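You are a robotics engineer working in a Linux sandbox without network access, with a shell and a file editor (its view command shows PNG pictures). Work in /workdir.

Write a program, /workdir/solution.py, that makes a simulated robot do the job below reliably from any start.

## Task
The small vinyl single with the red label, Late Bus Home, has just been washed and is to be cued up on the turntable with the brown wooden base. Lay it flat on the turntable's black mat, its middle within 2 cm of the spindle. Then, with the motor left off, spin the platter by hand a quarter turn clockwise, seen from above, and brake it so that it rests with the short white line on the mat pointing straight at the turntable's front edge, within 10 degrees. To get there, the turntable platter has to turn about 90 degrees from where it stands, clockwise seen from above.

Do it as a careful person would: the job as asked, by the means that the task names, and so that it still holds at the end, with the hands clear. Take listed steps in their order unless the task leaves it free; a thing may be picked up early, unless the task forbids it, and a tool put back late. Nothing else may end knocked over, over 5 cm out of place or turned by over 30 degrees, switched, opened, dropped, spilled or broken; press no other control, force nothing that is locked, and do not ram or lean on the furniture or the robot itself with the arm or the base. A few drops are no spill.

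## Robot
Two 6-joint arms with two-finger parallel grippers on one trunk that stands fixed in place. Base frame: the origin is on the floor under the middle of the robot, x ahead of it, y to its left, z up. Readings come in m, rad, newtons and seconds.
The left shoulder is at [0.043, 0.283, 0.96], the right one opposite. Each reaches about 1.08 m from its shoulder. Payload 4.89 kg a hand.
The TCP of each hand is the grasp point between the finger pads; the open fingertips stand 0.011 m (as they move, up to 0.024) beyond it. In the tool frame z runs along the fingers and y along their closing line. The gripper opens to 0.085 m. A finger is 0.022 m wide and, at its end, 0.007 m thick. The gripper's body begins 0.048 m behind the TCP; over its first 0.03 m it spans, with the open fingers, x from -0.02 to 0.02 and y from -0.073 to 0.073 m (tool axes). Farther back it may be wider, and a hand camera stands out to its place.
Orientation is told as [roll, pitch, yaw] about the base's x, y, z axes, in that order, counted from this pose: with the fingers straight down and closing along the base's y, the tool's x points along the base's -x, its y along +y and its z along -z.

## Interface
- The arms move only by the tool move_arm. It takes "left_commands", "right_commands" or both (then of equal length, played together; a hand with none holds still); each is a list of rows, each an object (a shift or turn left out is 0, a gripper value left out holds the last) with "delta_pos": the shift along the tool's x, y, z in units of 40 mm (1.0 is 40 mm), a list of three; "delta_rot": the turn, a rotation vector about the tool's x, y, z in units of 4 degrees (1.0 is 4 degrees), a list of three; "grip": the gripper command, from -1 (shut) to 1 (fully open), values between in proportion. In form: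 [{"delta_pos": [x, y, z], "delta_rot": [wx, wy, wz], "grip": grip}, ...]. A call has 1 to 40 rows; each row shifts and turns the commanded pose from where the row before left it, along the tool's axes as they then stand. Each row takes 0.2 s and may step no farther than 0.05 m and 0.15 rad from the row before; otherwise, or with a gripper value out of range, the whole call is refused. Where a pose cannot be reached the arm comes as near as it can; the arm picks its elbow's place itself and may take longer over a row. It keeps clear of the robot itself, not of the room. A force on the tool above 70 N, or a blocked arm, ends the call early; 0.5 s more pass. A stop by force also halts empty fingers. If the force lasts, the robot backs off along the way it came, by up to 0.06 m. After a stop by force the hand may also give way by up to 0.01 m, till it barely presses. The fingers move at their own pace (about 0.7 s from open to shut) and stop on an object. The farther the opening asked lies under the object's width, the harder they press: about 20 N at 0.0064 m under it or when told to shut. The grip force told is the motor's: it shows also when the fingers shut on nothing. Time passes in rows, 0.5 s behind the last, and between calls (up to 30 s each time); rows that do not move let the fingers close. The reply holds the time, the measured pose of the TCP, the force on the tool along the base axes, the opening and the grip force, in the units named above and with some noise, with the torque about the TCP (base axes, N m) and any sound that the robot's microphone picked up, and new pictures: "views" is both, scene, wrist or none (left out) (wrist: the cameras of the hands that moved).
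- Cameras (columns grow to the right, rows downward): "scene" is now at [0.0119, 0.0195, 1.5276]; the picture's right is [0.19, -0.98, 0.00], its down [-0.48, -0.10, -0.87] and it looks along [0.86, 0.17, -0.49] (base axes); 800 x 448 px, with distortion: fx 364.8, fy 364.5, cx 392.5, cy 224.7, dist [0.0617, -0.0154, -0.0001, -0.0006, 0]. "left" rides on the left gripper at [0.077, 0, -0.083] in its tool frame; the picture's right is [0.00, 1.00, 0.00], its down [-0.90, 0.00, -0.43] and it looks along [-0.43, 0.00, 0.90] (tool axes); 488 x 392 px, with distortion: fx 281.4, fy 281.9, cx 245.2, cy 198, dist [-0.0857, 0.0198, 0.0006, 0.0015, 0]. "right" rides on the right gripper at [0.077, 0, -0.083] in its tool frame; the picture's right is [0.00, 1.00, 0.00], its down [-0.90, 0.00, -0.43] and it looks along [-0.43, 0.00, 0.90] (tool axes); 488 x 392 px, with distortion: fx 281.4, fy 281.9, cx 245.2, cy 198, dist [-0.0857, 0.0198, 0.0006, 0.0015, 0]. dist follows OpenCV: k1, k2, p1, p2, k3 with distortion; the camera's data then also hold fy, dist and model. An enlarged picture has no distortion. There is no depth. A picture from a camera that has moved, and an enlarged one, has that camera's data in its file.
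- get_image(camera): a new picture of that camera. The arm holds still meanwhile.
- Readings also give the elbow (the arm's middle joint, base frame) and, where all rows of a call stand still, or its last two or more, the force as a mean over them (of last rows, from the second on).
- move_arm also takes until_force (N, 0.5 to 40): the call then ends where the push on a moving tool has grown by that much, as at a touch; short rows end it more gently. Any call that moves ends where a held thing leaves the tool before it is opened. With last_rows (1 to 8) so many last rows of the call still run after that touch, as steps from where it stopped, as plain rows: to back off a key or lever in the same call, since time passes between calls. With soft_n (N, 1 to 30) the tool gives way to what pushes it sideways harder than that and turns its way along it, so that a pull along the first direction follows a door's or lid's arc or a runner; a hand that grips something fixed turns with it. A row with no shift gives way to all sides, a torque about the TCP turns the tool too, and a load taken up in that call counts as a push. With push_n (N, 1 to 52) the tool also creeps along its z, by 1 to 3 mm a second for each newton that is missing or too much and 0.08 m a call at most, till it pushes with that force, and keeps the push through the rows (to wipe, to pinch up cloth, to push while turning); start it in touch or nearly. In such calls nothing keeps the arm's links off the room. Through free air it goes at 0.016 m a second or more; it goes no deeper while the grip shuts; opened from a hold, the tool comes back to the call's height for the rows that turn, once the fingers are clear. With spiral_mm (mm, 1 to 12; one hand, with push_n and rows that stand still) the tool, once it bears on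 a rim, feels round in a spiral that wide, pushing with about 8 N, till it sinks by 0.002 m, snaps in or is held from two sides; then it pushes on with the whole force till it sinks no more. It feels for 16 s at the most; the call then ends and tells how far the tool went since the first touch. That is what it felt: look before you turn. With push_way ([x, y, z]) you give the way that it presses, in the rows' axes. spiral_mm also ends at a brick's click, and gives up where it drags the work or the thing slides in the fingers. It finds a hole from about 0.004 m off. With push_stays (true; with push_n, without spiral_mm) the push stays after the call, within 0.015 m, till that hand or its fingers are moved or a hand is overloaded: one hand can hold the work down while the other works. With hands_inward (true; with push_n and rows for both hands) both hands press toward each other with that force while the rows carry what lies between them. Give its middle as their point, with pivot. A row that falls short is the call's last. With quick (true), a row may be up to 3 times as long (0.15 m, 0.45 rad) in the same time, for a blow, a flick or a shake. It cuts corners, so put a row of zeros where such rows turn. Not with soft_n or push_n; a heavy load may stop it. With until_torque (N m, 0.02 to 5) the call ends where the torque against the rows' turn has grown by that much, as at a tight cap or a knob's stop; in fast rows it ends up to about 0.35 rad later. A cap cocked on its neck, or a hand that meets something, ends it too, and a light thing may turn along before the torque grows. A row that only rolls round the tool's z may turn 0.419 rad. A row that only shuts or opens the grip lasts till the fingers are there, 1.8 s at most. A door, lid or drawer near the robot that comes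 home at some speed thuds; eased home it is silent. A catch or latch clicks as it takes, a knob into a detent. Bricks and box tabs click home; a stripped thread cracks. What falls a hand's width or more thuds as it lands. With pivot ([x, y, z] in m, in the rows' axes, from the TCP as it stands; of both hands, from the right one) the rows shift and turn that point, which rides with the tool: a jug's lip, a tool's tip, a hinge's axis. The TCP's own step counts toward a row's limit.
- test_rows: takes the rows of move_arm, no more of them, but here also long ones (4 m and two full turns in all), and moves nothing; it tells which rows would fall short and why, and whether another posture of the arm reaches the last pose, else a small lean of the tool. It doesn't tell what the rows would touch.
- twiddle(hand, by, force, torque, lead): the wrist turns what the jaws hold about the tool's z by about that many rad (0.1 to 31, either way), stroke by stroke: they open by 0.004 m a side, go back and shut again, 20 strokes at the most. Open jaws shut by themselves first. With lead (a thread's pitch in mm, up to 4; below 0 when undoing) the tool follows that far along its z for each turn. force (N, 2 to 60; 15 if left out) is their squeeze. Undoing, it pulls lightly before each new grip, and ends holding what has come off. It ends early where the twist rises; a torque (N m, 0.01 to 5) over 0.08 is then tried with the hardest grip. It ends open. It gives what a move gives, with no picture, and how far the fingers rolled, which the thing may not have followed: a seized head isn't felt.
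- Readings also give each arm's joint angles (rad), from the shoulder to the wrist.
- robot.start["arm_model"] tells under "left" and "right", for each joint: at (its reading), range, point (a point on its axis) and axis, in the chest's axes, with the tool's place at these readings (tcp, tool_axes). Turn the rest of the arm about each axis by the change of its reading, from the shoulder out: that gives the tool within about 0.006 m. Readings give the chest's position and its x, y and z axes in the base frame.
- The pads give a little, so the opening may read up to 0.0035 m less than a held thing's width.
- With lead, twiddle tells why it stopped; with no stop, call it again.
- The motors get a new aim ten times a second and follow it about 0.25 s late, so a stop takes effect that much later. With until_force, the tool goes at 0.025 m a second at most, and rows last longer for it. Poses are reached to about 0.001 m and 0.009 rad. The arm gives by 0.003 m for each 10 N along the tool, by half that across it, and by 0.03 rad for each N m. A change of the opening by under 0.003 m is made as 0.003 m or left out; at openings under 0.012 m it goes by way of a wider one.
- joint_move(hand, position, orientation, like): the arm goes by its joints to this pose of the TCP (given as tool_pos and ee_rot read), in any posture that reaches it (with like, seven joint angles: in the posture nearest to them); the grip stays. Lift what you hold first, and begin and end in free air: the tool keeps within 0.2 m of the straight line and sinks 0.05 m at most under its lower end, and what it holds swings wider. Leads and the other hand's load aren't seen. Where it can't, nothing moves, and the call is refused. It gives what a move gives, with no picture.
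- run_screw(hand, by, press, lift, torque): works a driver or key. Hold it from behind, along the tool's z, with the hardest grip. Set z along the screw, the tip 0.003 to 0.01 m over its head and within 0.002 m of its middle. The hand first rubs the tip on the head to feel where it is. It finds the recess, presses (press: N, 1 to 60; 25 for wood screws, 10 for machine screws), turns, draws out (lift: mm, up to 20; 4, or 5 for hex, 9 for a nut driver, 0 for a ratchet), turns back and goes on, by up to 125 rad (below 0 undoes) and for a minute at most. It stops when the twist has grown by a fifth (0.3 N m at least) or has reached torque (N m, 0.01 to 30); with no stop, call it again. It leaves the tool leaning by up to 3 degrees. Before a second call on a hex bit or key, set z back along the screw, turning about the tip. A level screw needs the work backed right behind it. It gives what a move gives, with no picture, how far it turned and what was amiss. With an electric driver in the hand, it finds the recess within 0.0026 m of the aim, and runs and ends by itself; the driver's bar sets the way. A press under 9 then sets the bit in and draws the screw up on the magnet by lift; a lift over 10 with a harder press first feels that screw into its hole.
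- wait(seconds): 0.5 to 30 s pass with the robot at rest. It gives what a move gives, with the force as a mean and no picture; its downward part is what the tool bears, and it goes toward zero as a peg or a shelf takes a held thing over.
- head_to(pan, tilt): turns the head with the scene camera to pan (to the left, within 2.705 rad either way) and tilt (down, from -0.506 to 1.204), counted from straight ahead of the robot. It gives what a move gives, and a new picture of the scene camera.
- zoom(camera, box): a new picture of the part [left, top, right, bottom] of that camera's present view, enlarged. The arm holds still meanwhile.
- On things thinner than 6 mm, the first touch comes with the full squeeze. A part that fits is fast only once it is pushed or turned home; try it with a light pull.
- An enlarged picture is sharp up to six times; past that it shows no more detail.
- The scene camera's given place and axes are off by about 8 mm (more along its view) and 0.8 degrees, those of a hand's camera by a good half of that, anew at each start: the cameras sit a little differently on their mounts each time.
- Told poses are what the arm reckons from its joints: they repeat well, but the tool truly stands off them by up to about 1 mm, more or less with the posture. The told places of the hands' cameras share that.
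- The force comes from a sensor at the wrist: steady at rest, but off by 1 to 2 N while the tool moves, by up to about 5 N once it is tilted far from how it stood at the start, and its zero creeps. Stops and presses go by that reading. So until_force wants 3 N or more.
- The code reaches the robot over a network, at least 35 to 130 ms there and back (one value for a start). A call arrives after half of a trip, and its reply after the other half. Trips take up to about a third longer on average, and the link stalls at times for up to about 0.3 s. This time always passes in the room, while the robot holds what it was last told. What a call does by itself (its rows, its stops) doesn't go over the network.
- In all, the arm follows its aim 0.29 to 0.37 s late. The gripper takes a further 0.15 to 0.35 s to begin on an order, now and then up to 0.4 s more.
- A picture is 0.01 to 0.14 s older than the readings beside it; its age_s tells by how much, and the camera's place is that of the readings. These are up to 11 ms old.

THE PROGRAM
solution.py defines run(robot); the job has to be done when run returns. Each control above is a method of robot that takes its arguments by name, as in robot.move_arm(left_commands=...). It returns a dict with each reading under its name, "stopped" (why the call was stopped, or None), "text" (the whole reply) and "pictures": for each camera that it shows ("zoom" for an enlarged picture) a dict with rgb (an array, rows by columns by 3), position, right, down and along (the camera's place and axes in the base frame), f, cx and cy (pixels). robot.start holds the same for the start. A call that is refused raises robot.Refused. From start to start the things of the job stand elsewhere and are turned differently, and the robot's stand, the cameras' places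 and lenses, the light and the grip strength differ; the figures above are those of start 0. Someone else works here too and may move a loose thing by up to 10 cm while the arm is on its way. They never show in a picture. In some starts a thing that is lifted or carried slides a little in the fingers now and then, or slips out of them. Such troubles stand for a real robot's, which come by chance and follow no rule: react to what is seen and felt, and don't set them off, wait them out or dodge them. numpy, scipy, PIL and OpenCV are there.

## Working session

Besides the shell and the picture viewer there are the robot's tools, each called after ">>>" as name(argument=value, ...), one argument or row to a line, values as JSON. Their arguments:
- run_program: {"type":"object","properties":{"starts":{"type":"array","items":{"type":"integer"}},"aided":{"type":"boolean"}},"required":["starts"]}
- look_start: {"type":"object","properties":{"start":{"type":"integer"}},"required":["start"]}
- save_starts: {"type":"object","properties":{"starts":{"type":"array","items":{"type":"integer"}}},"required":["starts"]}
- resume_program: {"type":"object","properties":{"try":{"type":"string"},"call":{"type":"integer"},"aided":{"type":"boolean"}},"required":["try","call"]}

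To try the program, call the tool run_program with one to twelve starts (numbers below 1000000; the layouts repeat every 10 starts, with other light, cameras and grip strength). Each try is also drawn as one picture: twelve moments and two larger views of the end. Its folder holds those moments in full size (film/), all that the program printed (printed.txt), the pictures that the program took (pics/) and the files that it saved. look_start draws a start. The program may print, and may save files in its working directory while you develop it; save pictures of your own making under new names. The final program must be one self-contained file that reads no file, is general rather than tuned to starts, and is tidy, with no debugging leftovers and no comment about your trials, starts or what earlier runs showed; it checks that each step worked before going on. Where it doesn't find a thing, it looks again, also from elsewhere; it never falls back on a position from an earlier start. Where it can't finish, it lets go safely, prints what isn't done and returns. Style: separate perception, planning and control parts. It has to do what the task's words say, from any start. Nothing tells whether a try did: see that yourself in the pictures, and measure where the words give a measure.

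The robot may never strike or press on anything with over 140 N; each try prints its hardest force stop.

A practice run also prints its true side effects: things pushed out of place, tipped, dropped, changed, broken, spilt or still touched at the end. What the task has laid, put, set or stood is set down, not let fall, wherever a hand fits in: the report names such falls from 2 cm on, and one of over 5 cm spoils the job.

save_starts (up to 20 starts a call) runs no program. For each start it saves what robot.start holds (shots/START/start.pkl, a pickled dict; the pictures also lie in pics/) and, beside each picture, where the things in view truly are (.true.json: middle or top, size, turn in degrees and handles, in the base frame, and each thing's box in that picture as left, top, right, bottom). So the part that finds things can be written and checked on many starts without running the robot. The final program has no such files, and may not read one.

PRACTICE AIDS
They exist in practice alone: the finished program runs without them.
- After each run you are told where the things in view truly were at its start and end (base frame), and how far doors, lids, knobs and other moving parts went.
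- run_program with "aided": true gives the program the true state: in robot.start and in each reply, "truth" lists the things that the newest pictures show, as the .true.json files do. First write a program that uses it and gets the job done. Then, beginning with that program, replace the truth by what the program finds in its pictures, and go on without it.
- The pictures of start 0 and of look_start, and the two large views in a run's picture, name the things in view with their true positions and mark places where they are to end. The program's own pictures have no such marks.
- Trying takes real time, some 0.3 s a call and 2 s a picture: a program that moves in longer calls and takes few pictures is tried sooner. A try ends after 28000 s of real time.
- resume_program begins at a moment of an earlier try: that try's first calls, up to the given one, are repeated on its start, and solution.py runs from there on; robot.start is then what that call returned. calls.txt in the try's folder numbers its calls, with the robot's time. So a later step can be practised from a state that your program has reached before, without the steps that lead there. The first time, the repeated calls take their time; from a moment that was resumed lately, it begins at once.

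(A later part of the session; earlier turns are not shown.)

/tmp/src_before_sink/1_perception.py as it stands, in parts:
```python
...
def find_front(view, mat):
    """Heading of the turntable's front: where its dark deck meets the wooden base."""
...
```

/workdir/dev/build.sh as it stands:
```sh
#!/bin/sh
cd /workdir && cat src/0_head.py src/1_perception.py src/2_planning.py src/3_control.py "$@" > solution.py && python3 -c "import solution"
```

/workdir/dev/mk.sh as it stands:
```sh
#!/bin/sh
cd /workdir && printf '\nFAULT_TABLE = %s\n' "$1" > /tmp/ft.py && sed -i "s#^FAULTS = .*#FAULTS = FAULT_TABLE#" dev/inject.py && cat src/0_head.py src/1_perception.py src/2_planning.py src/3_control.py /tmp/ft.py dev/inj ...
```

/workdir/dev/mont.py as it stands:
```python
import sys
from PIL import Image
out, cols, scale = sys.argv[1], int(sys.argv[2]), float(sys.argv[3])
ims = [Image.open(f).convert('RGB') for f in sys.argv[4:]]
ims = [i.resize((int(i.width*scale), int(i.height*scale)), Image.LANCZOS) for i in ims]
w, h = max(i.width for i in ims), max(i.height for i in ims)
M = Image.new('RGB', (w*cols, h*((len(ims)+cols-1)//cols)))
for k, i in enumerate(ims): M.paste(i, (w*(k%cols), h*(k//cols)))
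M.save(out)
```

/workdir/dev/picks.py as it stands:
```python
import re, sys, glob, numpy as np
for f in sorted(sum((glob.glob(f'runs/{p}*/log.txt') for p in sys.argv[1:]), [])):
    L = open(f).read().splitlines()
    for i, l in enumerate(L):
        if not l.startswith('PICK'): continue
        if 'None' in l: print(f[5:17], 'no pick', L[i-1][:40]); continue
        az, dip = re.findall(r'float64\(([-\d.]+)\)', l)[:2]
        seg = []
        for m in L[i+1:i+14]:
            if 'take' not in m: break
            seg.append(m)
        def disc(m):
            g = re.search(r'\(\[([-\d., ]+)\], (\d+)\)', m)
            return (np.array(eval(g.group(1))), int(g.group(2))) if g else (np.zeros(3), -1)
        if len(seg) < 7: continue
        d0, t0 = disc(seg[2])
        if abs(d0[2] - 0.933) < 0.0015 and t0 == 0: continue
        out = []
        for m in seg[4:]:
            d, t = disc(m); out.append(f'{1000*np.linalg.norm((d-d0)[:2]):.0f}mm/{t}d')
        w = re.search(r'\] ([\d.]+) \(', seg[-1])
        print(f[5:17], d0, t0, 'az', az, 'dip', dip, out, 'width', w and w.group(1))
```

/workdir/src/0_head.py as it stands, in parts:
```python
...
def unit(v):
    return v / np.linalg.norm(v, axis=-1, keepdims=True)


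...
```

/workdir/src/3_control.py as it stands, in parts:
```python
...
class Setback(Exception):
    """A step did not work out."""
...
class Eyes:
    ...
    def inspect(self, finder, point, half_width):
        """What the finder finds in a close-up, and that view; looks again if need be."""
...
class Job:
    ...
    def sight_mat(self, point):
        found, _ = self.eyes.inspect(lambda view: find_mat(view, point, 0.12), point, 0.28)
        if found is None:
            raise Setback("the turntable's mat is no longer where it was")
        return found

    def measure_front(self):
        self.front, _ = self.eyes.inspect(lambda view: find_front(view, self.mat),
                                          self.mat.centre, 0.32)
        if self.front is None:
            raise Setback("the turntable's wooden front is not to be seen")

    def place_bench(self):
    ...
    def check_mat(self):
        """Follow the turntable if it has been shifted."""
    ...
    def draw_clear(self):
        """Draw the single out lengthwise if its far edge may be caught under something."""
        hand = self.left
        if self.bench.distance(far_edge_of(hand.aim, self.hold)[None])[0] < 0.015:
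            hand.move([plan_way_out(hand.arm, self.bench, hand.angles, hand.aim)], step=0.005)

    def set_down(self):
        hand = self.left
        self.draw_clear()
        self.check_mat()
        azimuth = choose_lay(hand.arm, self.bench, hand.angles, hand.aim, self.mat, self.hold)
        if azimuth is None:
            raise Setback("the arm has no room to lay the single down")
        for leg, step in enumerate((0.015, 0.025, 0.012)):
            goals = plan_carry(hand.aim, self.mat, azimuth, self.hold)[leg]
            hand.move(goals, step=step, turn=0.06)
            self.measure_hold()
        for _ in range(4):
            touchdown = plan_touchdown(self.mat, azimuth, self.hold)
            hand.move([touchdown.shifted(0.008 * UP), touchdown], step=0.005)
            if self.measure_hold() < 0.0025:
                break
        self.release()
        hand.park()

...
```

```bash
cd /workdir; P=runs/017_start438/pics; python3 dev/mont.py /tmp/m.png 2 0.75 $P/050_zoom.png $P/072_zoom.png $P/074_zoom.png $P/076_zoom.png; sed -n 52,68p runs/017_start438/log.txt | cut -c1-200
```

```text
inspect/close_up/zoom None zoom ([0.859, -0.203, 0.927], 8) -0.0 
SURVEY [ 0.86  -0.204  0.925] 7.6 [-0.018  0.131  0.991] truth ([0.859, -0.203, 0.927], 8) mat [ 0.862 -0.231  0.91 ]
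inspect/close_up/zoom None zoom ([0.859, -0.203, 0.927], 8) -0.0 
PICK (np.float64(9.0), np.float64(41.0), np.float64(0.002549348410526009)) 0.016
lay_single/take/open_to 73.5 l [0.8133, -0.1131, 1.0709] [1.5, -1.1, -2.3] 0.0219 ([0.859, -0.203, 0.927], 8) -0.0 
take/move/follow 77.3 l [0.7538, -0.2256, 0.979] [-2.6, 1.9, 0.1] 0.0219 ([0.859, -0.203, 0.927], 8) -0.0 
take/check_unmoved/from_hand None get_image ([0.859, -0.203, 0.927], 8) -0.0 
lay_single/take/follow 79.5 l [0.7548, -0.23, 0.9445] [-2.5, 1.7, 0.0] 0.0219 ([0.859, -0.203, 0.927], 8) -0.0 
take/move/follow 81.5 l [0.7813, -0.2226, 0.9442] [-2.9, 1.8, -0.2] 0.0219 ([0.862, -0.201, 0.926], 8) 0.0 
take/move/follow 85.2 l [0.7924, -0.2115, 1.0036] [-3.3, 2.0, -0.6] 0.0219 ([0.873, -0.194, 0.953], 27) 0.3 
lay_single/take/open_to 86.6 l [0.7924, -0.2115, 1.0037] [-3.2, 1.9, -0.2] 0.0024 ([0.876, -0.193, 0.958], 29) 0.2 
take/move/follow 87.8 l [0.7915, -0.2115, 1.0333] [-3.0, 2.0, -0.6] 0.0021 ([0.874, -0.193, 0.986], 31) 0.2 
inspect/close_up/zoom None zoom ([0.874, -0.193, 0.986], 31) 0.2 
inspect/face/turn 89.2 head_to ([0.874, -0.193, 0.985], 31) 0.2 
inspect/close_up/zoom None zoom ([0.874, -0.193, 0.985], 31) 0.2 
inspect/face/turn 90.5 head_to ([0.874, -0.194, 0.985], 31) 0.2 
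inspect/close_up/zoom None zoom ([0.874, -0.194, 0.985], 31) 0.2 
```

View /tmp/m.png

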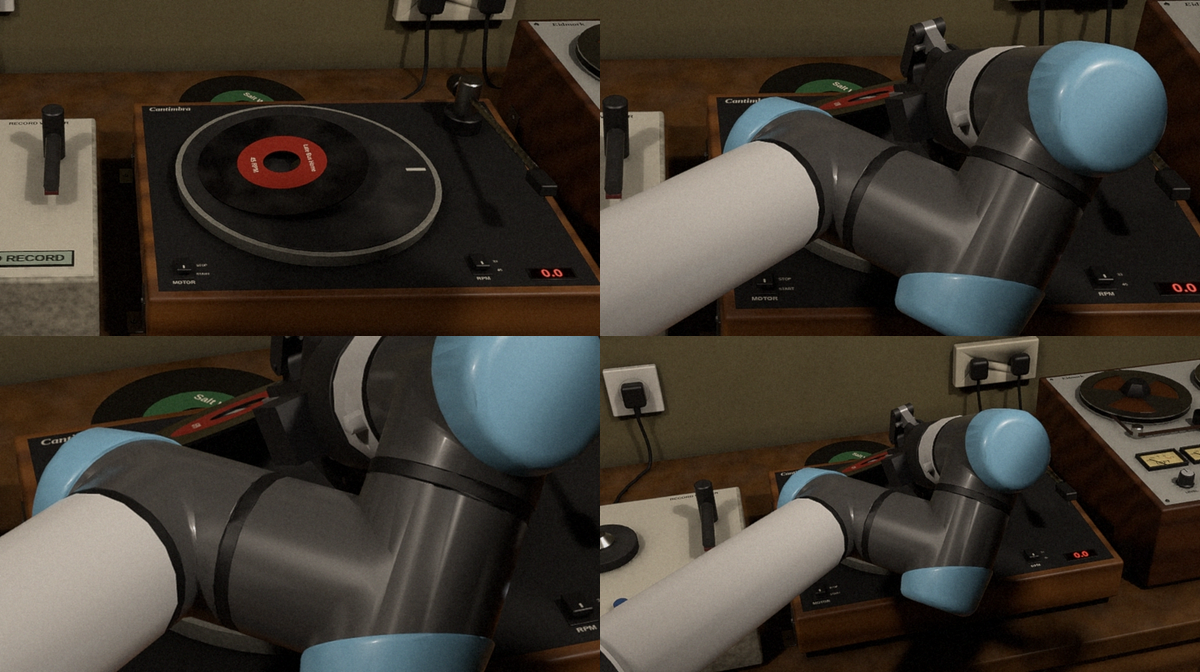

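```bash
cd /workdir; sed -n 24,44p runs/014_start410/log.txt | cut -c1-220; echo; grep -l "left the tool" runs/*/printed.txt; echo; for f in runs/*/printed.txt; do if grep -q Setback $f && ! grep -q "FAULT (" $f; then echo "$f: $(grep -m3 Setback $f | cut -c1-120| tr '\n' '|')"; fi; done; ls runs | wc -l; sed -n 44,75p runs/017_start434/log.txt | grep -E "SURVEY|take" | cut -c1-200
```

```text
inspect/close_up/zoom None zoom ([0.8, 0.22, 0.933], 0) 0.0 
inspect/face/turn 25.3 head_to ([0.8, 0.22, 0.933], 0) 0.0 
views_around/sweep/turn 26.6 head_to ([0.8, 0.22, 0.933], 0) 0.0 
inspect/close_up/zoom None zoom ([0.8, 0.22, 0.933], 0) 0.0 
inspect/close_up/zoom None zoom ([0.8, 0.22, 0.933], 0) 0.0 
survey/survey/open_to 28.7 l [0.4502, 0.4803, 1.1995] [-0.2, -0.4, 0.0] 0.0852 ([0.8, 0.22, 0.933], 0) 0.0 
survey/move/follow 32.0 l [0.7766, 0.2263, 1.1147] [-0.1, 0.2, -0.2] 0.0852 ([0.8, 0.22, 0.933], 0) 0.0 
survey/survey/from_hand None get_image ([0.8, 0.22, 0.933], 0) 0.0 
survey/move/follow 35.1 l [0.6663, -0.1039, 1.1256] [0.1, -0.4, 0.2] 0.0852 ([0.8, 0.22, 0.933], 0) 0.0 
survey/survey/from_hand None get_image ([0.8, 0.22, 0.933], 0) 0.0 
survey/move/follow 38.5 l [0.7341, -0.0367, 1.1242] [-1.5, -2.8, -1.3] 0.0852 ([0.8, 0.22, 0.933], 0) 0.0 
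survey/survey/from_hand None get_image ([0.8, 0.22, 0.933], 0) 0.0 
survey/move/follow 41.6 l [0.7407, 0.3163, 1.0835] [-0.7, -2.3, -0.7] 0.0852 ([0.8, 0.22, 0.933], 0) 0.0 
survey/survey/from_hand None get_image ([0.8, 0.22, 0.933], 0) 0.0 
survey/move/follow 44.0 l [0.7915, 0.3715, 1.0407] [-2.2, -4.4, -1.6] 0.0852 ([0.8, 0.22, 0.933], 0) 0.0 
survey/survey/from_hand None get_image ([0.8, 0.22, 0.933], 0) 0.0 
inspect/close_up/zoom None zoom ([0.8, 0.22, 0.933], 0) 0.0 
inspect/face/turn 45.6 head_to ([0.8, 0.22, 0.933], 0) 0.0 
inspect/close_up/zoom None zoom ([0.8, 0.22, 0.933], 0) 0.0 
inspect/face/turn 46.8 head_to ([0.8, 0.22, 0.933], 0) 0.0 
inspect/close_up/zoom None zoom ([0.8, 0.22, 0.933], 0) 0.0 

runs/013_start407/printed.txt
runs/014_start407/printed.txt
runs/014_start410/printed.txt
runs/016_start407/printed.txt
runs/016_start427/printed.txt

96
SURVEY [ 0.804 -0.047  0.919] 0.7 [ 0.003 -0.012  1.   ] truth ([0.806, -0.047, 0.916], 1) mat [ 0.808 -0.18   0.916]
lay_single/take/open_to 71.6 l [0.7604, 0.0404, 1.0614] [0.7, 1.9, 0.2] 0.0224 ([0.806, -0.047, 0.916], 1) -0.0 
take/move/follow 74.1 l [0.7098, 0.0075, 0.9728] [1.4, 2.8, 0.6] 0.0224 ([0.806, -0.047, 0.916], 1) -0.0 
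take/check_unmoved/from_hand None get_image ([0.806, -0.047, 0.916], 1) -0.0 
lay_single/take/follow 76.6 l [0.7099, 0.008, 0.9367] [1.5, 2.6, 0.5] 0.0224 ([0.806, -0.047, 0.916], 1) -0.0 
take/move/follow 78.5 l [0.7342, -0.0065, 0.9367] [1.1, 2.7, 0.1] 0.0224 ([0.816, -0.053, 0.916], 1) 1.0 
take/move/follow 82.3 l [0.7461, -0.014, 1.006] [1.5, 3.0, 0.0] 0.0224 ([0.819, -0.056, 0.915], 0) 2.4 
lay_single/take/open_to 83.8 l [0.7462, -0.014, 1.006] [1.8, 3.2, 0.0] 0.0 ([0.819, -0.056, 0.915], 0) 2.4 
```

```bash
cd /workdir; grep -n -B7 -A3 "left the tool" runs/014_start410/log.txt | cut -c1-250; echo; grep SURVEY runs/01[5-7]*/log.txt | sed -E 's/runs.//; s/.log.txt:SURVEY//' | awk '{print}' | grep -v "0.933\], 0)" | cut -c1-150 | head -40
```

```text
55-take/move/follow 61.9 l [0.7998, 0.2901, 0.9899] [-2.8, -5.2, -3.1] 0.0024 ([0.799, 0.215, 0.971], 14) 0.0 
56-CLEARANCE 0.0113
57-draw_clear/move/follow 64.8 l [0.7998, 0.3385, 1.0018] [-2.7, -5.7, -1.9] 0.0024 ([0.799, 0.259, 0.982], 14) 0.0 
58-inspect/close_up/zoom None zoom ([0.799, 0.259, 0.982], 14) 0.0 
59-inspect/close_up/zoom None zoom ([0.799, 0.259, 0.982], 14) 0.0 
60-set_down/move/follow 66.8 l [0.7991, 0.3373, 1.0589] [-2.8, -5.2, -2.6] 0.0024 ([0.799, 0.257, 1.033], 18) 0.0 
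61-set_down/move/follow 71.3 l [0.8106, -0.1126, 1.068] [-2.5, -4.5, -2.4] 0.0024 ([0.81, -0.194, 1.029], 25) 0.0 
62:set_down/move/follow 73.0 l [0.8107, -0.1123, 1.008] [-2.0, -4.9, -1.4] 0.0 ([0.812, -0.215, 0.926], 7) 0.0 stopped in row 6 (left hand): the held thing left the tool; the comman
63-lay_single/clear_hands/open_to 74.5 l [0.8106, -0.1123, 1.0079] [-2.4, -4.8, -1.8] 0.022 ([0.812, -0.215, 0.926], 7) 0.0 
64-lay_single/clear_hands/follow 77.3 l [0.8104, -0.0668, 1.0288] [-2.6, -5.2, -2.3] 0.022 ([0.812, -0.215, 0.926], 7) 0.0 
65-park/move/follow 78.4 l [0.8106, -0.0669, 1.0701] [-2.5, -4.5, -2.1] 0.022 ([0.812, -0.215, 0.926], 7) 0.0 

015_start421 [0.725 0.062 0.945] 18.7 [-0.223  0.23   0.947] truth ([0.726, 0.061, 0.944], 19) mat [ 0.81  -0.23   0.912]
015_start422 [0.739 0.028 0.932] 23.1 [-0.096 -0.38   0.92 ] truth ([0.739, 0.028, 0.931], 23) mat [ 0.81  -0.179  0.913]
015_start423 [0.797 0.031 0.943] 31.8 [-0.239 -0.469  0.85 ] truth ([0.797, 0.032, 0.943], 32) mat [ 0.809 -0.18   0.913]
015_start424 [ 0.805 -0.011  0.919] 0.8 [-0.002 -0.014  1.   ] truth ([0.804, -0.01, 0.916], 1) mat [ 0.811 -0.18   0.915]
015_start425 [ 0.802 -0.01   0.917] 0.9 [ 0.002 -0.015  1.   ] truth ([0.802, -0.009, 0.916], 1) mat [ 0.809 -0.181  0.913]
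015_start425 [ 0.855 -0.021  0.918] 0.9 [ 0.003 -0.015  1.   ] truth ([0.857, -0.021, 0.916], 1) mat [ 0.808 -0.18   0.914]
015_start425 [ 0.893 -0.03   0.918] 0.8 [ 0.001 -0.014  1.   ] truth ([0.895, -0.03, 0.916], 1) mat [ 0.808 -0.18   0.914]
015_start425 [ 1.077 -0.035  0.823] 0.4 [-0.004  0.006  1.   ] truth ([0.986, -0.034, 0.897], 9) mat [ 0.81  -0.181  0.913]
015_start425 [ 1.075 -0.035  0.825] 1.1 [-0.017  0.008  1.   ] truth ([0.986, -0.034, 0.897], 9) mat [ 0.809 -0.18   0.913]
015_start425 [ 1.076 -0.035  0.823] 1.2 [-0.018  0.01   1.   ] truth ([0.986, -0.034, 0.897], 9) mat [ 0.809 -0.18   0.913]
015_start425 [ 1.073 -0.033  0.825] 0.6 [-0.008  0.006  1.   ] truth ([0.986, -0.034, 0.897], 9) mat [ 0.808 -0.18   0.914]
015_start426 [ 0.804 -0.052  0.915] 0.1 [ 0.    -0.001  1.   ] truth ([0.805, -0.052, 0.915], 0) mat [ 0.809 -0.18   0.913]
015_start427 [ 0.806 -0.116  0.917] 0.3 [ 0.004 -0.     1.   ] truth ([0.809, -0.117, 0.915], 0) mat [ 0.808 -0.229  0.914]
015_start428 [ 0.854 -0.198  0.926] 7.3 [-0.035  0.122  0.992] truth ([0.855, -0.198, 0.926], 7) mat [ 0.859 -0.23   0.912]
015_start429 [ 0.857 -0.229  0.917] 0.0 [0.    0.001 1.   ] truth ([0.858, -0.229, 0.915], 0) mat [ 0.858 -0.23   0.915]
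016_start407 [0.776 0.129 0.938] 14.1 [-0.172 -0.173  0.97 ] truth ([0.776, 0.13, 0.938], 14) mat [ 0.809 -0.229  0.916]
016_start407 [ 0.811 -0.23   0.917] 0.1 [ 0.002 -0.001  1.   ] truth ([0.81, -0.229, 0.915], 0) mat [ 0.81  -0.231  0.915]
016_start420 [0.788 0.178 0.941] 14.4 [-0.125 -0.215  0.969] truth ([0.786, 0.179, 0.938], 15) mat [ 0.812 -0.181  0.915]
016_start424 [ 0.805 -0.006  0.936] 12.8 [ 0.029 -0.219  0.975] truth ([0.803, -0.006, 0.934], 13) mat [ 0.811 -0.181  0.914]
016_start425 [ 0.804 -0.034  0.917] 0.7 [ 0.003 -0.011  1.   ] truth ([0.806, -0.033, 0.916], 1) mat [ 0.809 -0.181  0.913]
016_start427 [ 0.803 -0.12   0.917] 0.2 [ 0.004 -0.001  1.   ] truth ([0.806, -0.122, 0.915], 0) mat [ 0.808 -0.229  0.914]
016_start427 [ 0.843 -0.114  0.916] 0.2 [ 0.003 -0.001  1.   ] truth ([0.844, -0.115, 0.915], 0) mat [ 0.809 -0.23   0.913]
016_start427 [ 0.892 -0.122  0.914] 12.0 [0.126 0.165 0.978] truth ([0.893, -0.122, 0.915], 12) mat [ 0.809 -0.23   0.912]
016_start427 [ 0.917 -0.1    0.911] 9.4 [0.094 0.133 0.987] truth ([0.919, -0.101, 0.91], 9) mat [ 0.808 -0.229  0.913]
016_start427 [ 0.956 -0.101  0.906] 9.3 [0.131 0.095 0.987] truth ([0.957, -0.101, 0.905], 9) mat [ 0.809 -0.23   0.913]
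016_start427 [ 1.085 -0.094  0.826] 0.5 [-0.007  0.004  1.   ] truth ([1.089, -0.097, 0.823], 0) mat [ 0.807 -0.228  0.914]
016_start427 [ 1.083 -0.093  0.828] 1.4 [-0.024  0.007  1.   ] truth ([1.089, -0.097, 0.823], 0) mat [ 0.806 -0.227  0.915]
017_start430 [0.738 0.081 0.949] 21.2 [-0.359 -0.042  0.932] truth ([0.739, 0.081, 0.948], 22) mat [ 0.81  -0.18   0.913]
017_start432 [0.789 0.032 0.942] 30.8 [-0.242 -0.452  0.859] truth ([0.791, 0.032, 0.942], 31) mat [ 0.809 -0.179  0.912]
017_start433 [ 0.805 -0.014  0.917] 0.9 [ 0.004 -0.015  1.   ] truth ([0.805, -0.013, 0.916], 1) mat [ 0.809 -0.18   0.913]
017_start434 [ 0.804 -0.047  0.919] 0.7 [ 0.003 -0.012  1.   ] truth ([0.806, -0.047, 0.916], 1) mat [ 0.808 -0.18   0.916]
017_start434 [ 0.819 -0.056  0.917] 0.1 [0.002 0.001 1.   ] truth ([0.819, -0.056, 0.915], 0) mat [ 0.809 -0.18   0.914]
017_start434 [ 0.838 -0.068  0.918] 0.1 [ 0.002 -0.     1.   ] truth ([0.838, -0.068, 0.915], 0) mat [ 0.809 -0.181  0.915]
017_start435 [ 0.804 -0.071  0.916] 0.2 [ 0.004 -0.001  1.   ] truth ([0.806, -0.072, 0.915], 0) mat [ 0.809 -0.179  0.913]
017_start437 [ 0.805 -0.122  0.916] 0.1 [ 0.001 -0.001  1.   ] truth ([0.806, -0.122, 0.915], 0) mat [ 0.808 -0.23   0.913]
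017_start438 [ 0.86  -0.204  0.925] 7.6 [-0.018  0.131  0.991] truth ([0.859, -0.203, 0.927], 8) mat [ 0.862 -0.231  0.91 ]
```

```bash
cd /workdir && python3 - <<'EOF'
def sub(path, old, new):
    s = open(path).read()
    assert s.count(old) == 1, (path, old[:60], s.count(old))
    open(path, 'w').write(s.replace(old, new))
C = 'src/3_control.py'
sub('src/0_head.py', '''    return v / np.linalg.norm(v, axis=-1, keepdims=True)
''', '''    return v / np.maximum(np.linalg.norm(v, axis=-1, keepdims=True), 1e-12)
''')
sub(C, '''        self.front, _ = self.eyes.inspect(lambda view: find_front(view, self.mat),
                                          self.mat.centre, 0.32)
        if self.front is None:
            raise Setback("the turntable's wooden front is not to be seen")
''', '''        front, _ = self.eyes.inspect(lambda view: find_front(view, self.mat), self.mat.centre, 0.32)
        if front is None:
            raise Setback("the turntable's wooden front is not to be seen")
        self.front = front
''')
sub(C, '''            raise Setback("the turntable's mat is no longer where it was")
''', '''            raise Setback("the turntable's mat is not to be seen")
''')
sub(C, '''        self.draw_clear()
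        self.check_mat()
''', '''        self.draw_clear()
        with suppress(Setback):     # the arm may hide the mat from the head
            self.check_mat()
''')
EOF
awk 'length>100' src/*.py; sh dev/mk.sh "{438:('loosen',0.86),448:('loosen',0.95),446:('loosen',0.9),440:('abort',0.5),441:('giveup',0.5)}" && echo built
```

```text
built
```

>>> run_program(
  starts=[438,448,446,440,441],
  aided=true,
)

```text
start 438: the program ran to its end; ended at 142 s after 93 calls; force stops 0; side effects: none; picture: runs/018_start438/film.png
truly, at the start (base frame, m): vinyl single middle [0.85, 0.17, 0.933], turned 180.0 degrees; turntable mat top [0.86, -0.23, 0.914], turned -90.0 degrees; turntable platter middle [0.86, -0.23, 0.906], turned to 0.0 degrees (shut 0.0, open 360.0); washer motor switch middle [0.725, 0.26, 0.922], turned to -7.0 degrees (shut -7.0, open 7.0); turntable motor switch middle [0.725, -0.09, 0.902], turned to -7.0 degrees (shut -7.0, open 7.0); washer vacuum switch middle [0.725, 0.2, 0.922], turned to -7.0 degrees (shut -7.0, open 7.0); turntable speed switch middle [0.725, -0.37, 0.902], turned to -7.0 degrees (shut -7.0, open 7.0); fluid pump button middle [0.728, 0.14, 0.923], slid to -0.0 (shut 0.0, open 0.008); duplicator rewind button middle [0.739, 0.36, 0.898], slid to -0.0 (shut 0.0, open 0.003); copy start button middle [0.739, 0.395, 0.898], slid to -0.0 (shut 0.0, open 0.003)
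truly, at the end (base frame, m): vinyl single middle [0.858, -0.232, 0.915], turned -14.0 degrees; turntable mat top [0.86, -0.23, 0.914], turned 179.0 degrees; turntable platter middle [0.86, -0.23, 0.906], turned to 91.3 degrees (shut 0.0, open 360.0); record level knob middle [0.748, -0.595, 0.967], turned to 135.0 degrees (shut 0.0, open 270.0); turntable speed switch middle [0.725, -0.37, 0.902], turned to -7.0 degrees (shut -7.0, open 7.0); duplicator power switch middle [0.737, 0.575, 0.9], turned to -7.0 degrees (shut -7.0, open 7.0); copy start button middle [0.739, 0.395, 0.898], slid to -0.0 (shut 0.0, open 0.003); duplicator rewind button middle [0.739, 0.36, 0.898], slid to -0.0 (shut 0.0, open 0.003); washer motor switch middle [0.725, 0.26, 0.922], turned to -7.0 degrees (shut -7.0, open 7.0)
truly, parts that move: turntable platter turns from 0 (shut) to 360 (open) degrees: 0 at the start, 0 to 91.3 on the way, 91.3 at the end; washer motor switch turns from -7 (shut) to 7 (open) degrees: -7 at the start, -7 to -7 on the way, -7 at the end; turntable motor switch turns from -7 (shut) to 7 (open) degrees: -7 at the start, -7 to -7 on the way, -7 at the end; washer vacuum switch turns from -7 (shut) to 7 (open) degrees: -7 at the start, -7 to -7 on the way, -7 at the end; turntable speed switch turns from -7 (shut) to 7 (open) degrees: -7 at the start, -7 to -7 on the way, -7 at the end; fluid pump button slides from 0 (shut) to 8 (open) mm: -0 at the start, -0 to -0 on the way, -0 at the end; duplicator rewind button slides from 0 (shut) to 3 (open) mm: -0 at the start, -0 to -0 on the way, -0 at the end; copy start button slides from 0 (shut) to 3 (open) mm: -0 at the start, -0 to -0 on the way, -0 at the end
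FAULT ('loosen', 0.86)
Setback: the single has slipped out of the fingers.
Done: the single lies on the mat and the white line points at the front.

start 448: the program ran to its end; ended at 146 s after 92 calls; force stops 0; side effects: none; picture: runs/018_start448/film.png
truly, at the start (base frame, m): vinyl single middle [0.85, 0.17, 0.933], turned 180.0 degrees; turntable mat top [0.86, -0.23, 0.914], turned -90.0 degrees; turntable platter middle [0.86, -0.23, 0.906], turned to 0.0 degrees (shut 0.0, open 360.0); turntable speed switch middle [0.725, -0.37, 0.902], turned to -7.0 degrees (shut -7.0, open 7.0); washer motor switch middle [0.725, 0.26, 0.922], turned to -7.0 degrees (shut -7.0, open 7.0); washer vacuum switch middle [0.725, 0.2, 0.922], turned to -7.0 degrees (shut -7.0, open 7.0); fluid pump button middle [0.728, 0.14, 0.923], slid to -0.0 (shut 0.0, open 0.008); duplicator rewind button middle [0.739, 0.36, 0.898], slid to -0.0 (shut 0.0, open 0.003); turntable motor switch middle [0.725, -0.09, 0.902], turned to -7.0 degrees (shut -7.0, open 7.0); copy start button middle [0.739, 0.395, 0.898], slid to -0.0 (shut 0.0, open 0.003); record level knob middle [0.748, -0.595, 0.967], turned to 135.0 degrees (shut 0.0, open 270.0); washer platter middle [0.85, 0.17, 0.926], turned to 0.0 degrees (shut 0.0, open 360.0); tone arm middle [0.89, -0.43, 0.948], turned to 9.0 degrees (shut 0.0, open 9.0); velvet lip middle [0.818, 0.035, 0.937], slid to -0.0 (shut 0.0, open 0.003); record washer middle [0.83, 0.14, 0.905], turned -90.0 degrees
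truly, at the end (base frame, m): vinyl single middle [0.858, -0.231, 0.915], turned -14.0 degrees; turntable mat top [0.86, -0.23, 0.914], turned -180.0 degrees; turntable platter middle [0.86, -0.23, 0.906], turned to 89.7 degrees (shut 0.0, open 360.0); record level knob middle [0.748, -0.595, 0.967], turned to 135.0 degrees (shut 0.0, open 270.0); turntable speed switch middle [0.725, -0.37, 0.902], turned to -7.0 degrees (shut -7.0, open 7.0); duplicator power switch middle [0.737, 0.575, 0.9], turned to -7.0 degrees (shut -7.0, open 7.0); copy start button middle [0.739, 0.395, 0.898], slid to -0.0 (shut 0.0, open 0.003); duplicator rewind button middle [0.739, 0.36, 0.898], slid to -0.0 (shut 0.0, open 0.003); tape machine rewind button middle [0.75, -0.715, 0.962], slid to -0.0 (shut 0.0, open 0.003); washer motor switch middle [0.725, 0.26, 0.922], turned to -7.0 degrees (shut -7.0, open 7.0)
truly, parts that move: turntable platter turns from 0 (shut) to 360 (open) degrees: 0 at the start, -0.2 to 89.7 on the way, 89.7 at the end; turntable speed switch turns from -7 (shut) to 7 (open) degrees: -7 at the start, -7 to -7 on the way, -7 at the end; washer motor switch turns from -7 (shut) to 7 (open) degrees: -7 at the start, -7 to -7 on the way, -7 at the end; washer vacuum switch turns from -7 (shut) to 7 (open) degrees: -7 at the start, -7 to -7 on the way, -7 at the end; fluid pump button slides from 0 (shut) to 8 (open) mm: -0 at the start, -0 to -0 on the way, -0 at the end; duplicator rewind button slides from 0 (shut) to 3 (open) mm: -0 at the start, -0 to -0 on the way, -0 at the end; turntable motor switch turns from -7 (shut) to 7 (open) degrees: -7 at the start, -7 to -7 on the way, -7 at the end; copy start button slides from 0 (shut) to 3 (open) mm: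 -0 at the start, -0 to -0 on the way, -0 at the end
FAULT ('loosen', 0.95)
Setback: the single has slipped out of the fingers.
Done: the single lies on the mat and the white line points at the front.

start 446: the program ran to its end; ended at 139 s after 90 calls; force stops 0; side effects: vinyl single was let fall 5 cm into its place; picture: runs/018_start446/film.png
truly, at the start (base frame, m): vinyl single middle [0.8, 0.22, 0.933], turned 180.0 degrees; turntable mat top [0.81, -0.18, 0.914], turned -90.0 degrees; turntable platter middle [0.81, -0.18, 0.906], turned to 0.0 degrees (shut 0.0, open 360.0); washer motor switch middle [0.675, 0.31, 0.922], turned to -7.0 degrees (shut -7.0, open 7.0); washer vacuum switch middle [0.675, 0.25, 0.922], turned to -7.0 degrees (shut -7.0, open 7.0); fluid pump button middle [0.678, 0.19, 0.923], slid to -0.0 (shut 0.0, open 0.008); duplicator rewind button middle [0.689, 0.41, 0.898], slid to -0.0 (shut 0.0, open 0.003); copy start button middle [0.689, 0.445, 0.898], slid to -0.0 (shut 0.0, open 0.003); washer platter middle [0.8, 0.22, 0.926], turned to 0.0 degrees (shut 0.0, open 360.0); turntable speed switch middle [0.675, -0.32, 0.902], turned to -7.0 degrees (shut -7.0, open 7.0); velvet lip middle [0.768, 0.085, 0.937], slid to -0.0 (shut 0.0, open 0.003); record washer middle [0.78, 0.19, 0.905], turned -90.0 degrees; turntable motor switch middle [0.675, -0.04, 0.902], turned to -7.0 degrees (shut -7.0, open 7.0); suction wand middle [0.819, 0.085, 0.947], turned to 0.0 degrees (shut 0.0, open 72.0); cassette duplicator middle [0.75, 0.52, 0.858], turned -90.0 degrees; record level knob middle [0.698, -0.545, 0.967], turned to 135.0 degrees (shut 0.0, open 270.0)
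truly, at the end (base frame, m): vinyl single middle [0.81, -0.18, 0.915], turned 93.0 degrees; turntable mat top [0.81, -0.18, 0.914], turned -179.0 degrees; turntable platter middle [0.81, -0.18, 0.906], turned to 89.3 degrees (shut 0.0, open 360.0); record level knob middle [0.698, -0.545, 0.967], turned to 135.0 degrees (shut 0.0, open 270.0); copy start button middle [0.689, 0.445, 0.898], slid to -0.0 (shut 0.0, open 0.003); duplicator rewind button middle [0.689, 0.41, 0.898], slid to -0.0 (shut 0.0, open 0.003); tape machine rewind button middle [0.7, -0.665, 0.962], slid to -0.0 (shut 0.0, open 0.003); washer motor switch middle [0.675, 0.31, 0.922], turned to -7.0 degrees (shut -7.0, open 7.0); turntable speed switch middle [0.675, -0.32, 0.902], turned to -7.0 degrees (shut -7.0, open 7.0); duplicator power switch middle [0.687, 0.625, 0.9], turned to -7.0 degrees (shut -7.0, open 7.0); tape machine fast forward button middle [0.7, -0.711, 0.962], slid to -0.0 (shut 0.0, open 0.003); washer vacuum switch middle [0.675, 0.25, 0.922], turned to -7.0 degrees (shut -7.0, open 7.0); tape machine play button middle [0.7, -0.757, 0.962], slid to -0.0 (shut 0.0, open 0.003)
truly, parts that move: turntable platter turns from 0 (shut) to 360 (open) degrees: 0 at the start, -0.1 to 89.4 on the way, 89.3 at the end; washer motor switch turns from -7 (shut) to 7 (open) degrees: -7 at the start, -7 to -7 on the way, -7 at the end; washer vacuum switch turns from -7 (shut) to 7 (open) degrees: -7 at the start, -7 to -7 on the way, -7 at the end; fluid pump button slides from 0 (shut) to 8 (open) mm: -0 at the start, -0 to -0 on the way, -0 at the end; duplicator rewind button slides from 0 (shut) to 3 (open) mm: -0 at the start, -0 to -0 on the way, -0 at the end; copy start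 button slides from 0 (shut) to 3 (open) mm: -0 at the start, -0 to -0 on the way, -0 at the end; washer platter turns from 0 (shut) to 360 (open) degrees: 0 at the start, 0 to 0.1 on the way, 0.1 at the end; turntable speed switch turns from -7 (shut) to 7 (open) degrees: -7 at the start, -7 to -7 on the way, -7 at the end
FAULT ('loosen', 0.9)
Setback: the single has slipped out of the fingers.
Setback: the fingers shut without the single between them.
Done: the single lies on the mat and the white line points at the front.

start 440: the program ran to its end; ended at 91 s after 58 calls; force stops 0; side effects: none; picture: runs/018_start440/film.png
truly, at the start (base frame, m): vinyl single middle [0.8, 0.22, 0.933], turned 180.0 degrees; turntable mat top [0.81, -0.18, 0.914], turned -90.0 degrees; turntable platter middle [0.81, -0.18, 0.906], turned to 0.0 degrees (shut 0.0, open 360.0); turntable speed switch middle [0.675, -0.32, 0.902], turned to -7.0 degrees (shut -7.0, open 7.0); turntable motor switch middle [0.675, -0.04, 0.902], turned to -7.0 degrees (shut -7.0, open 7.0); fluid pump button middle [0.678, 0.19, 0.923], slid to -0.0 (shut 0.0, open 0.008); washer vacuum switch middle [0.675, 0.25, 0.922], turned to -7.0 degrees (shut -7.0, open 7.0); washer motor switch middle [0.675, 0.31, 0.922], turned to -7.0 degrees (shut -7.0, open 7.0); tone arm middle [0.84, -0.38, 0.948], turned to 9.0 degrees (shut 0.0, open 9.0); velvet lip middle [0.768, 0.085, 0.937], slid to -0.0 (shut 0.0, open 0.003); record level knob middle [0.698, -0.545, 0.967], turned to 135.0 degrees (shut 0.0, open 270.0)
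truly, at the end (base frame, m): vinyl single middle [0.811, -0.181, 0.915], turned 91.0 degrees; turntable mat top [0.81, -0.18, 0.914], turned -179.0 degrees; turntable platter middle [0.81, -0.18, 0.906], turned to 88.9 degrees (shut 0.0, open 360.0); record level knob middle [0.698, -0.545, 0.967], turned to 135.0 degrees (shut 0.0, open 270.0); copy start button middle [0.689, 0.445, 0.898], slid to -0.0 (shut 0.0, open 0.003); tape machine rewind button middle [0.7, -0.665, 0.962], slid to -0.0 (shut 0.0, open 0.003); duplicator rewind button middle [0.689, 0.41, 0.898], slid to -0.0 (shut 0.0, open 0.003); washer motor switch middle [0.675, 0.31, 0.922], turned to -7.0 degrees (shut -7.0, open 7.0); turntable speed switch middle [0.675, -0.32, 0.902], turned to -7.0 degrees (shut -7.0, open 7.0); duplicator power switch middle [0.687, 0.625, 0.9], turned to -7.0 degrees (shut -7.0, open 7.0); tape machine fast forward button middle [0.7, -0.711, 0.962], slid to -0.0 (shut 0.0, open 0.003); washer vacuum switch middle [0.675, 0.25, 0.922], turned to -7.0 degrees (shut -7.0, open 7.0); tape machine play button middle [0.7, -0.757, 0.962], slid to -0.0 (shut 0.0, open 0.003)
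truly, parts that move: turntable platter turns from 0 (shut) to 360 (open) degrees: 0 at the start, -0.1 to 89.2 on the way, 88.9 at the end; turntable speed switch turns from -7 (shut) to 7 (open) degrees: -7 at the start, -7 to -7 on the way, -7 at the end; turntable motor switch turns from -7 (shut) to 7 (open) degrees: -7 at the start, -7 to -7 on the way, -7 at the end; fluid pump button slides from 0 (shut) to 8 (open) mm: -0 at the start, -0 to -0 on the way, -0 at the end; washer vacuum switch turns from -7 (shut) to 7 (open) degrees: -7 at the start, -7 to -7 on the way, -7 at the end; washer motor switch turns from -7 (shut) to 7 (open) degrees: -7 at the start, -7 to -7 on the way, -7 at the end; tone arm turns from 0 (shut) to 9 (open) degrees: 9 at the start, 9 to 9 on the way, 9 at the end; velvet lip slides from 0 (shut) to 3 (open) mm: -0 at the start, -0 to -0 on the way, -0 at the end
FAULT ('abort', 0.5)
Setback: forced abort.
Done: the single lies on the mat and the white line points at the front.

start 441: the program ran to its end; ended at 58 s after 36 calls; force stops 0; side effects: single red doesn't lie flat; picture: runs/018_start441/film.png
truly, at the start (base frame, m): vinyl single middle [0.8, 0.17, 0.933], turned 180.0 degrees; turntable mat top [0.81, -0.23, 0.914], turned -90.0 degrees; turntable platter middle [0.81, -0.23, 0.906], turned to 0.0 degrees (shut 0.0, open 360.0); turntable speed switch middle [0.675, -0.37, 0.902], turned to -7.0 degrees (shut -7.0, open 7.0); tone arm middle [0.84, -0.43, 0.948], turned to 9.0 degrees (shut 0.0, open 9.0); record level knob middle [0.698, -0.595, 0.967], turned to 135.0 degrees (shut 0.0, open 270.0); washer vacuum switch middle [0.675, 0.2, 0.922], turned to -7.0 degrees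 (shut -7.0, open 7.0); reel tape machine left meter needle middle [0.755, -0.587, 0.962], turned to -0.0 degrees (shut 0.0, open 80.0); washer motor switch middle [0.675, 0.26, 0.922], turned to -7.0 degrees (shut -7.0, open 7.0); fluid pump button middle [0.678, 0.14, 0.923], slid to -0.0 (shut 0.0, open 0.008); turntable motor switch middle [0.675, -0.09, 0.902], turned to -7.0 degrees (shut -7.0, open 7.0); tone arm pivot middle [0.92, -0.43, 0.937], turned to 0.0 degrees (shut 0.0, open 48.0); reel tape machine right meter needle middle [0.755, -0.657, 0.962], turned to -0.0 degrees (shut 0.0, open 80.0); duplicator rewind button middle [0.689, 0.36, 0.898], slid to -0.0 (shut 0.0, open 0.003); washer platter middle [0.8, 0.17, 0.926], turned to 0.0 degrees (shut 0.0, open 360.0); copy start button middle [0.689, 0.395, 0.898], slid to -0.0 (shut 0.0, open 0.003)
truly, at the end (base frame, m): vinyl single middle [0.786, -0.017, 0.941], turned 169.0 degrees; turntable mat top [0.81, -0.23, 0.914], turned -90.0 degrees; turntable platter middle [0.81, -0.23, 0.906], turned to 0.4 degrees (shut 0.0, open 360.0); record level knob middle [0.698, -0.595, 0.967], turned to 135.0 degrees (shut 0.0, open 270.0); turntable speed switch middle [0.675, -0.37, 0.902], turned to -7.0 degrees (shut -7.0, open 7.0); duplicator power switch middle [0.687, 0.575, 0.9], turned to -7.0 degrees (shut -7.0, open 7.0); copy start button middle [0.689, 0.395, 0.898], slid to -0.0 (shut 0.0, open 0.003); duplicator rewind button middle [0.689, 0.36, 0.898], slid to -0.0 (shut 0.0, open 0.003); tape machine rewind button middle [0.7, -0.715, 0.962], slid to -0.0 (shut 0.0, open 0.003); washer motor switch middle [0.675, 0.26, 0.922], turned to -7.0 degrees (shut -7.0, open 7.0); erase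 button middle [0.68, 0.69, 0.888], slid to -0.0 (shut 0.0, open 0.003); tape machine fast forward button middle [0.7, -0.761, 0.962], slid to -0.0 (shut 0.0, open 0.003)
truly, parts that move: turntable platter turns from 0 (shut) to 360 (open) degrees: 0 at the start, -0.3 to 0.4 on the way, 0.4 at the end; turntable speed switch turns from -7 (shut) to 7 (open) degrees: -7 at the start, -7 to -7 on the way, -7 at the end; tone arm turns from 0 (shut) to 9 (open) degrees: 9 at the start, 9 to 9 on the way, 9 at the end; record level knob turns from 0 (shut) to 270 (open) degrees: 135 at the start, 135 to 135 on the way, 135 at the end; washer vacuum switch turns from -7 (shut) to 7 (open) degrees: -7 at the start, -7 to -7 on the way, -7 at the end; reel tape machine left meter needle turns from 0 (shut) to 80 (open) degrees: -0 at the start, -0 to -0 on the way, -0 at the end; washer motor switch turns from -7 (shut) to 7 (open) degrees: -7 at the start, -7 to -7 on the way, -7 at the end; fluid pump button slides from 0 (shut) to 8 (open) mm: -0 at the start, -0 to -0 on the way, -0 at the end
FAULT ('giveup', 0.5)
Setback: forced abort.
Setback: forced give-up.
Setback: forced give-up.
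Setback: forced give-up.
Setback: forced give-up.
Setback: forced give-up.
Setback: forced give-up.
Setback: forced give-up.
Not done: the single is not laid on the mat, and the platter is not turned.
```

```bash
cd /workdir; grep -E "SURVEY|PICK|take" runs/018_start446/log.txt | sed -n 11,24p | sed 's/np.float64//g' | cut -c1-200; python3 dev/picks.py 018 | cut -c1-170
```

```text
SURVEY [ 0.808 -0.155  0.928] 7.5 [0.008 0.131 0.991] truth ([0.808, -0.155, 0.927], 8) mat [ 0.81  -0.18   0.915]
PICK ((27.0), (29.0), (0.0026982559292623165)) 0.016
lay_single/take/open_to 70.5 l [0.7632, -0.0655, 1.0697] [-1.0, 0.2, 0.0] 0.0221 ([0.808, -0.155, 0.927], 8) 0.0 
take/move/follow 74.8 l [0.708, -0.2059, 0.9843] [-7.3, 3.0, -2.6] 0.0221 ([0.808, -0.155, 0.927], 8) 0.0 
take/check_unmoved/from_hand None get_image ([0.808, -0.155, 0.927], 8) 0.0 
lay_single/take/follow 77.2 l [0.7077, -0.2104, 0.948] [-6.7, 2.8, -2.3] 0.0221 ([0.81, -0.18, 0.915], 0) -0.0 
take/move/follow 79.3 l [0.7338, -0.1955, 0.9462] [-7.4, 3.0, -2.2] 0.0221 ([0.81, -0.18, 0.915], 0) -0.0 
take/move/follow 81.3 l [0.7334, -0.1918, 0.9726] [-8.1, 3.5, -3.4] 0.0221 ([0.81, -0.18, 0.915], 0) -0.0 
lay_single/take/open_to 82.8 l [0.7335, -0.1918, 0.9728] [-8.5, 3.5, -3.3] 0.0 ([0.81, -0.18, 0.915], 0) -0.0 
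SURVEY [ 0.81  -0.18   0.916] 0.2 [0.003 0.    1.   ] truth ([0.81, -0.18, 0.915], 0) mat [ 0.81  -0.18   0.914]
018_start438 [ 0.856 -0.199  0.926] 7 az 9.0 dip 40.0 ['3mm/7d', '16mm/26d', '19mm/29d', '18mm/30d'] width 0.0021
018_start446 [ 0.808 -0.155  0.927] 8 az 27.0 dip 29.0 ['25mm/0d', '25mm/0d', '25mm/0d'] width 0.0
018_start448 [ 0.858 -0.217  0.927] 8 az 10.0 dip 34.0 ['3mm/8d', '9mm/20d', '12mm/23d', '12mm/25d'] width 0.0022
```

```bash
cd /workdir && sh dev/build.sh && cp solution.py dev/v3_solution.py && wc -l solution.py && awk 'length>100' solution.py; grep -nE "open\(|truth|pickle|import os|start [0-9]|trial|TODO|debug" solution.py; python3 -m pyflakes solution.py 2>&1 | head; python3 - <<'EOF'
import ast,re
s=open('/workdir/solution.py').read(); t=ast.parse(s)
names=[n.name for n in ast.walk(t) if isinstance(n,(ast.FunctionDef,ast.ClassDef))]+[x.id for n in t.body if isinstance(n,ast.Assign) for x in n.targets if isinstance(x,ast.Name)]
print('unused:',[n for n in names if len(re.findall(r'\b'+n+r'\b',s))<2])
EOF
```

```text
1180 solution.py
python3.13: No module named pyflakes
unused: ['run']
```

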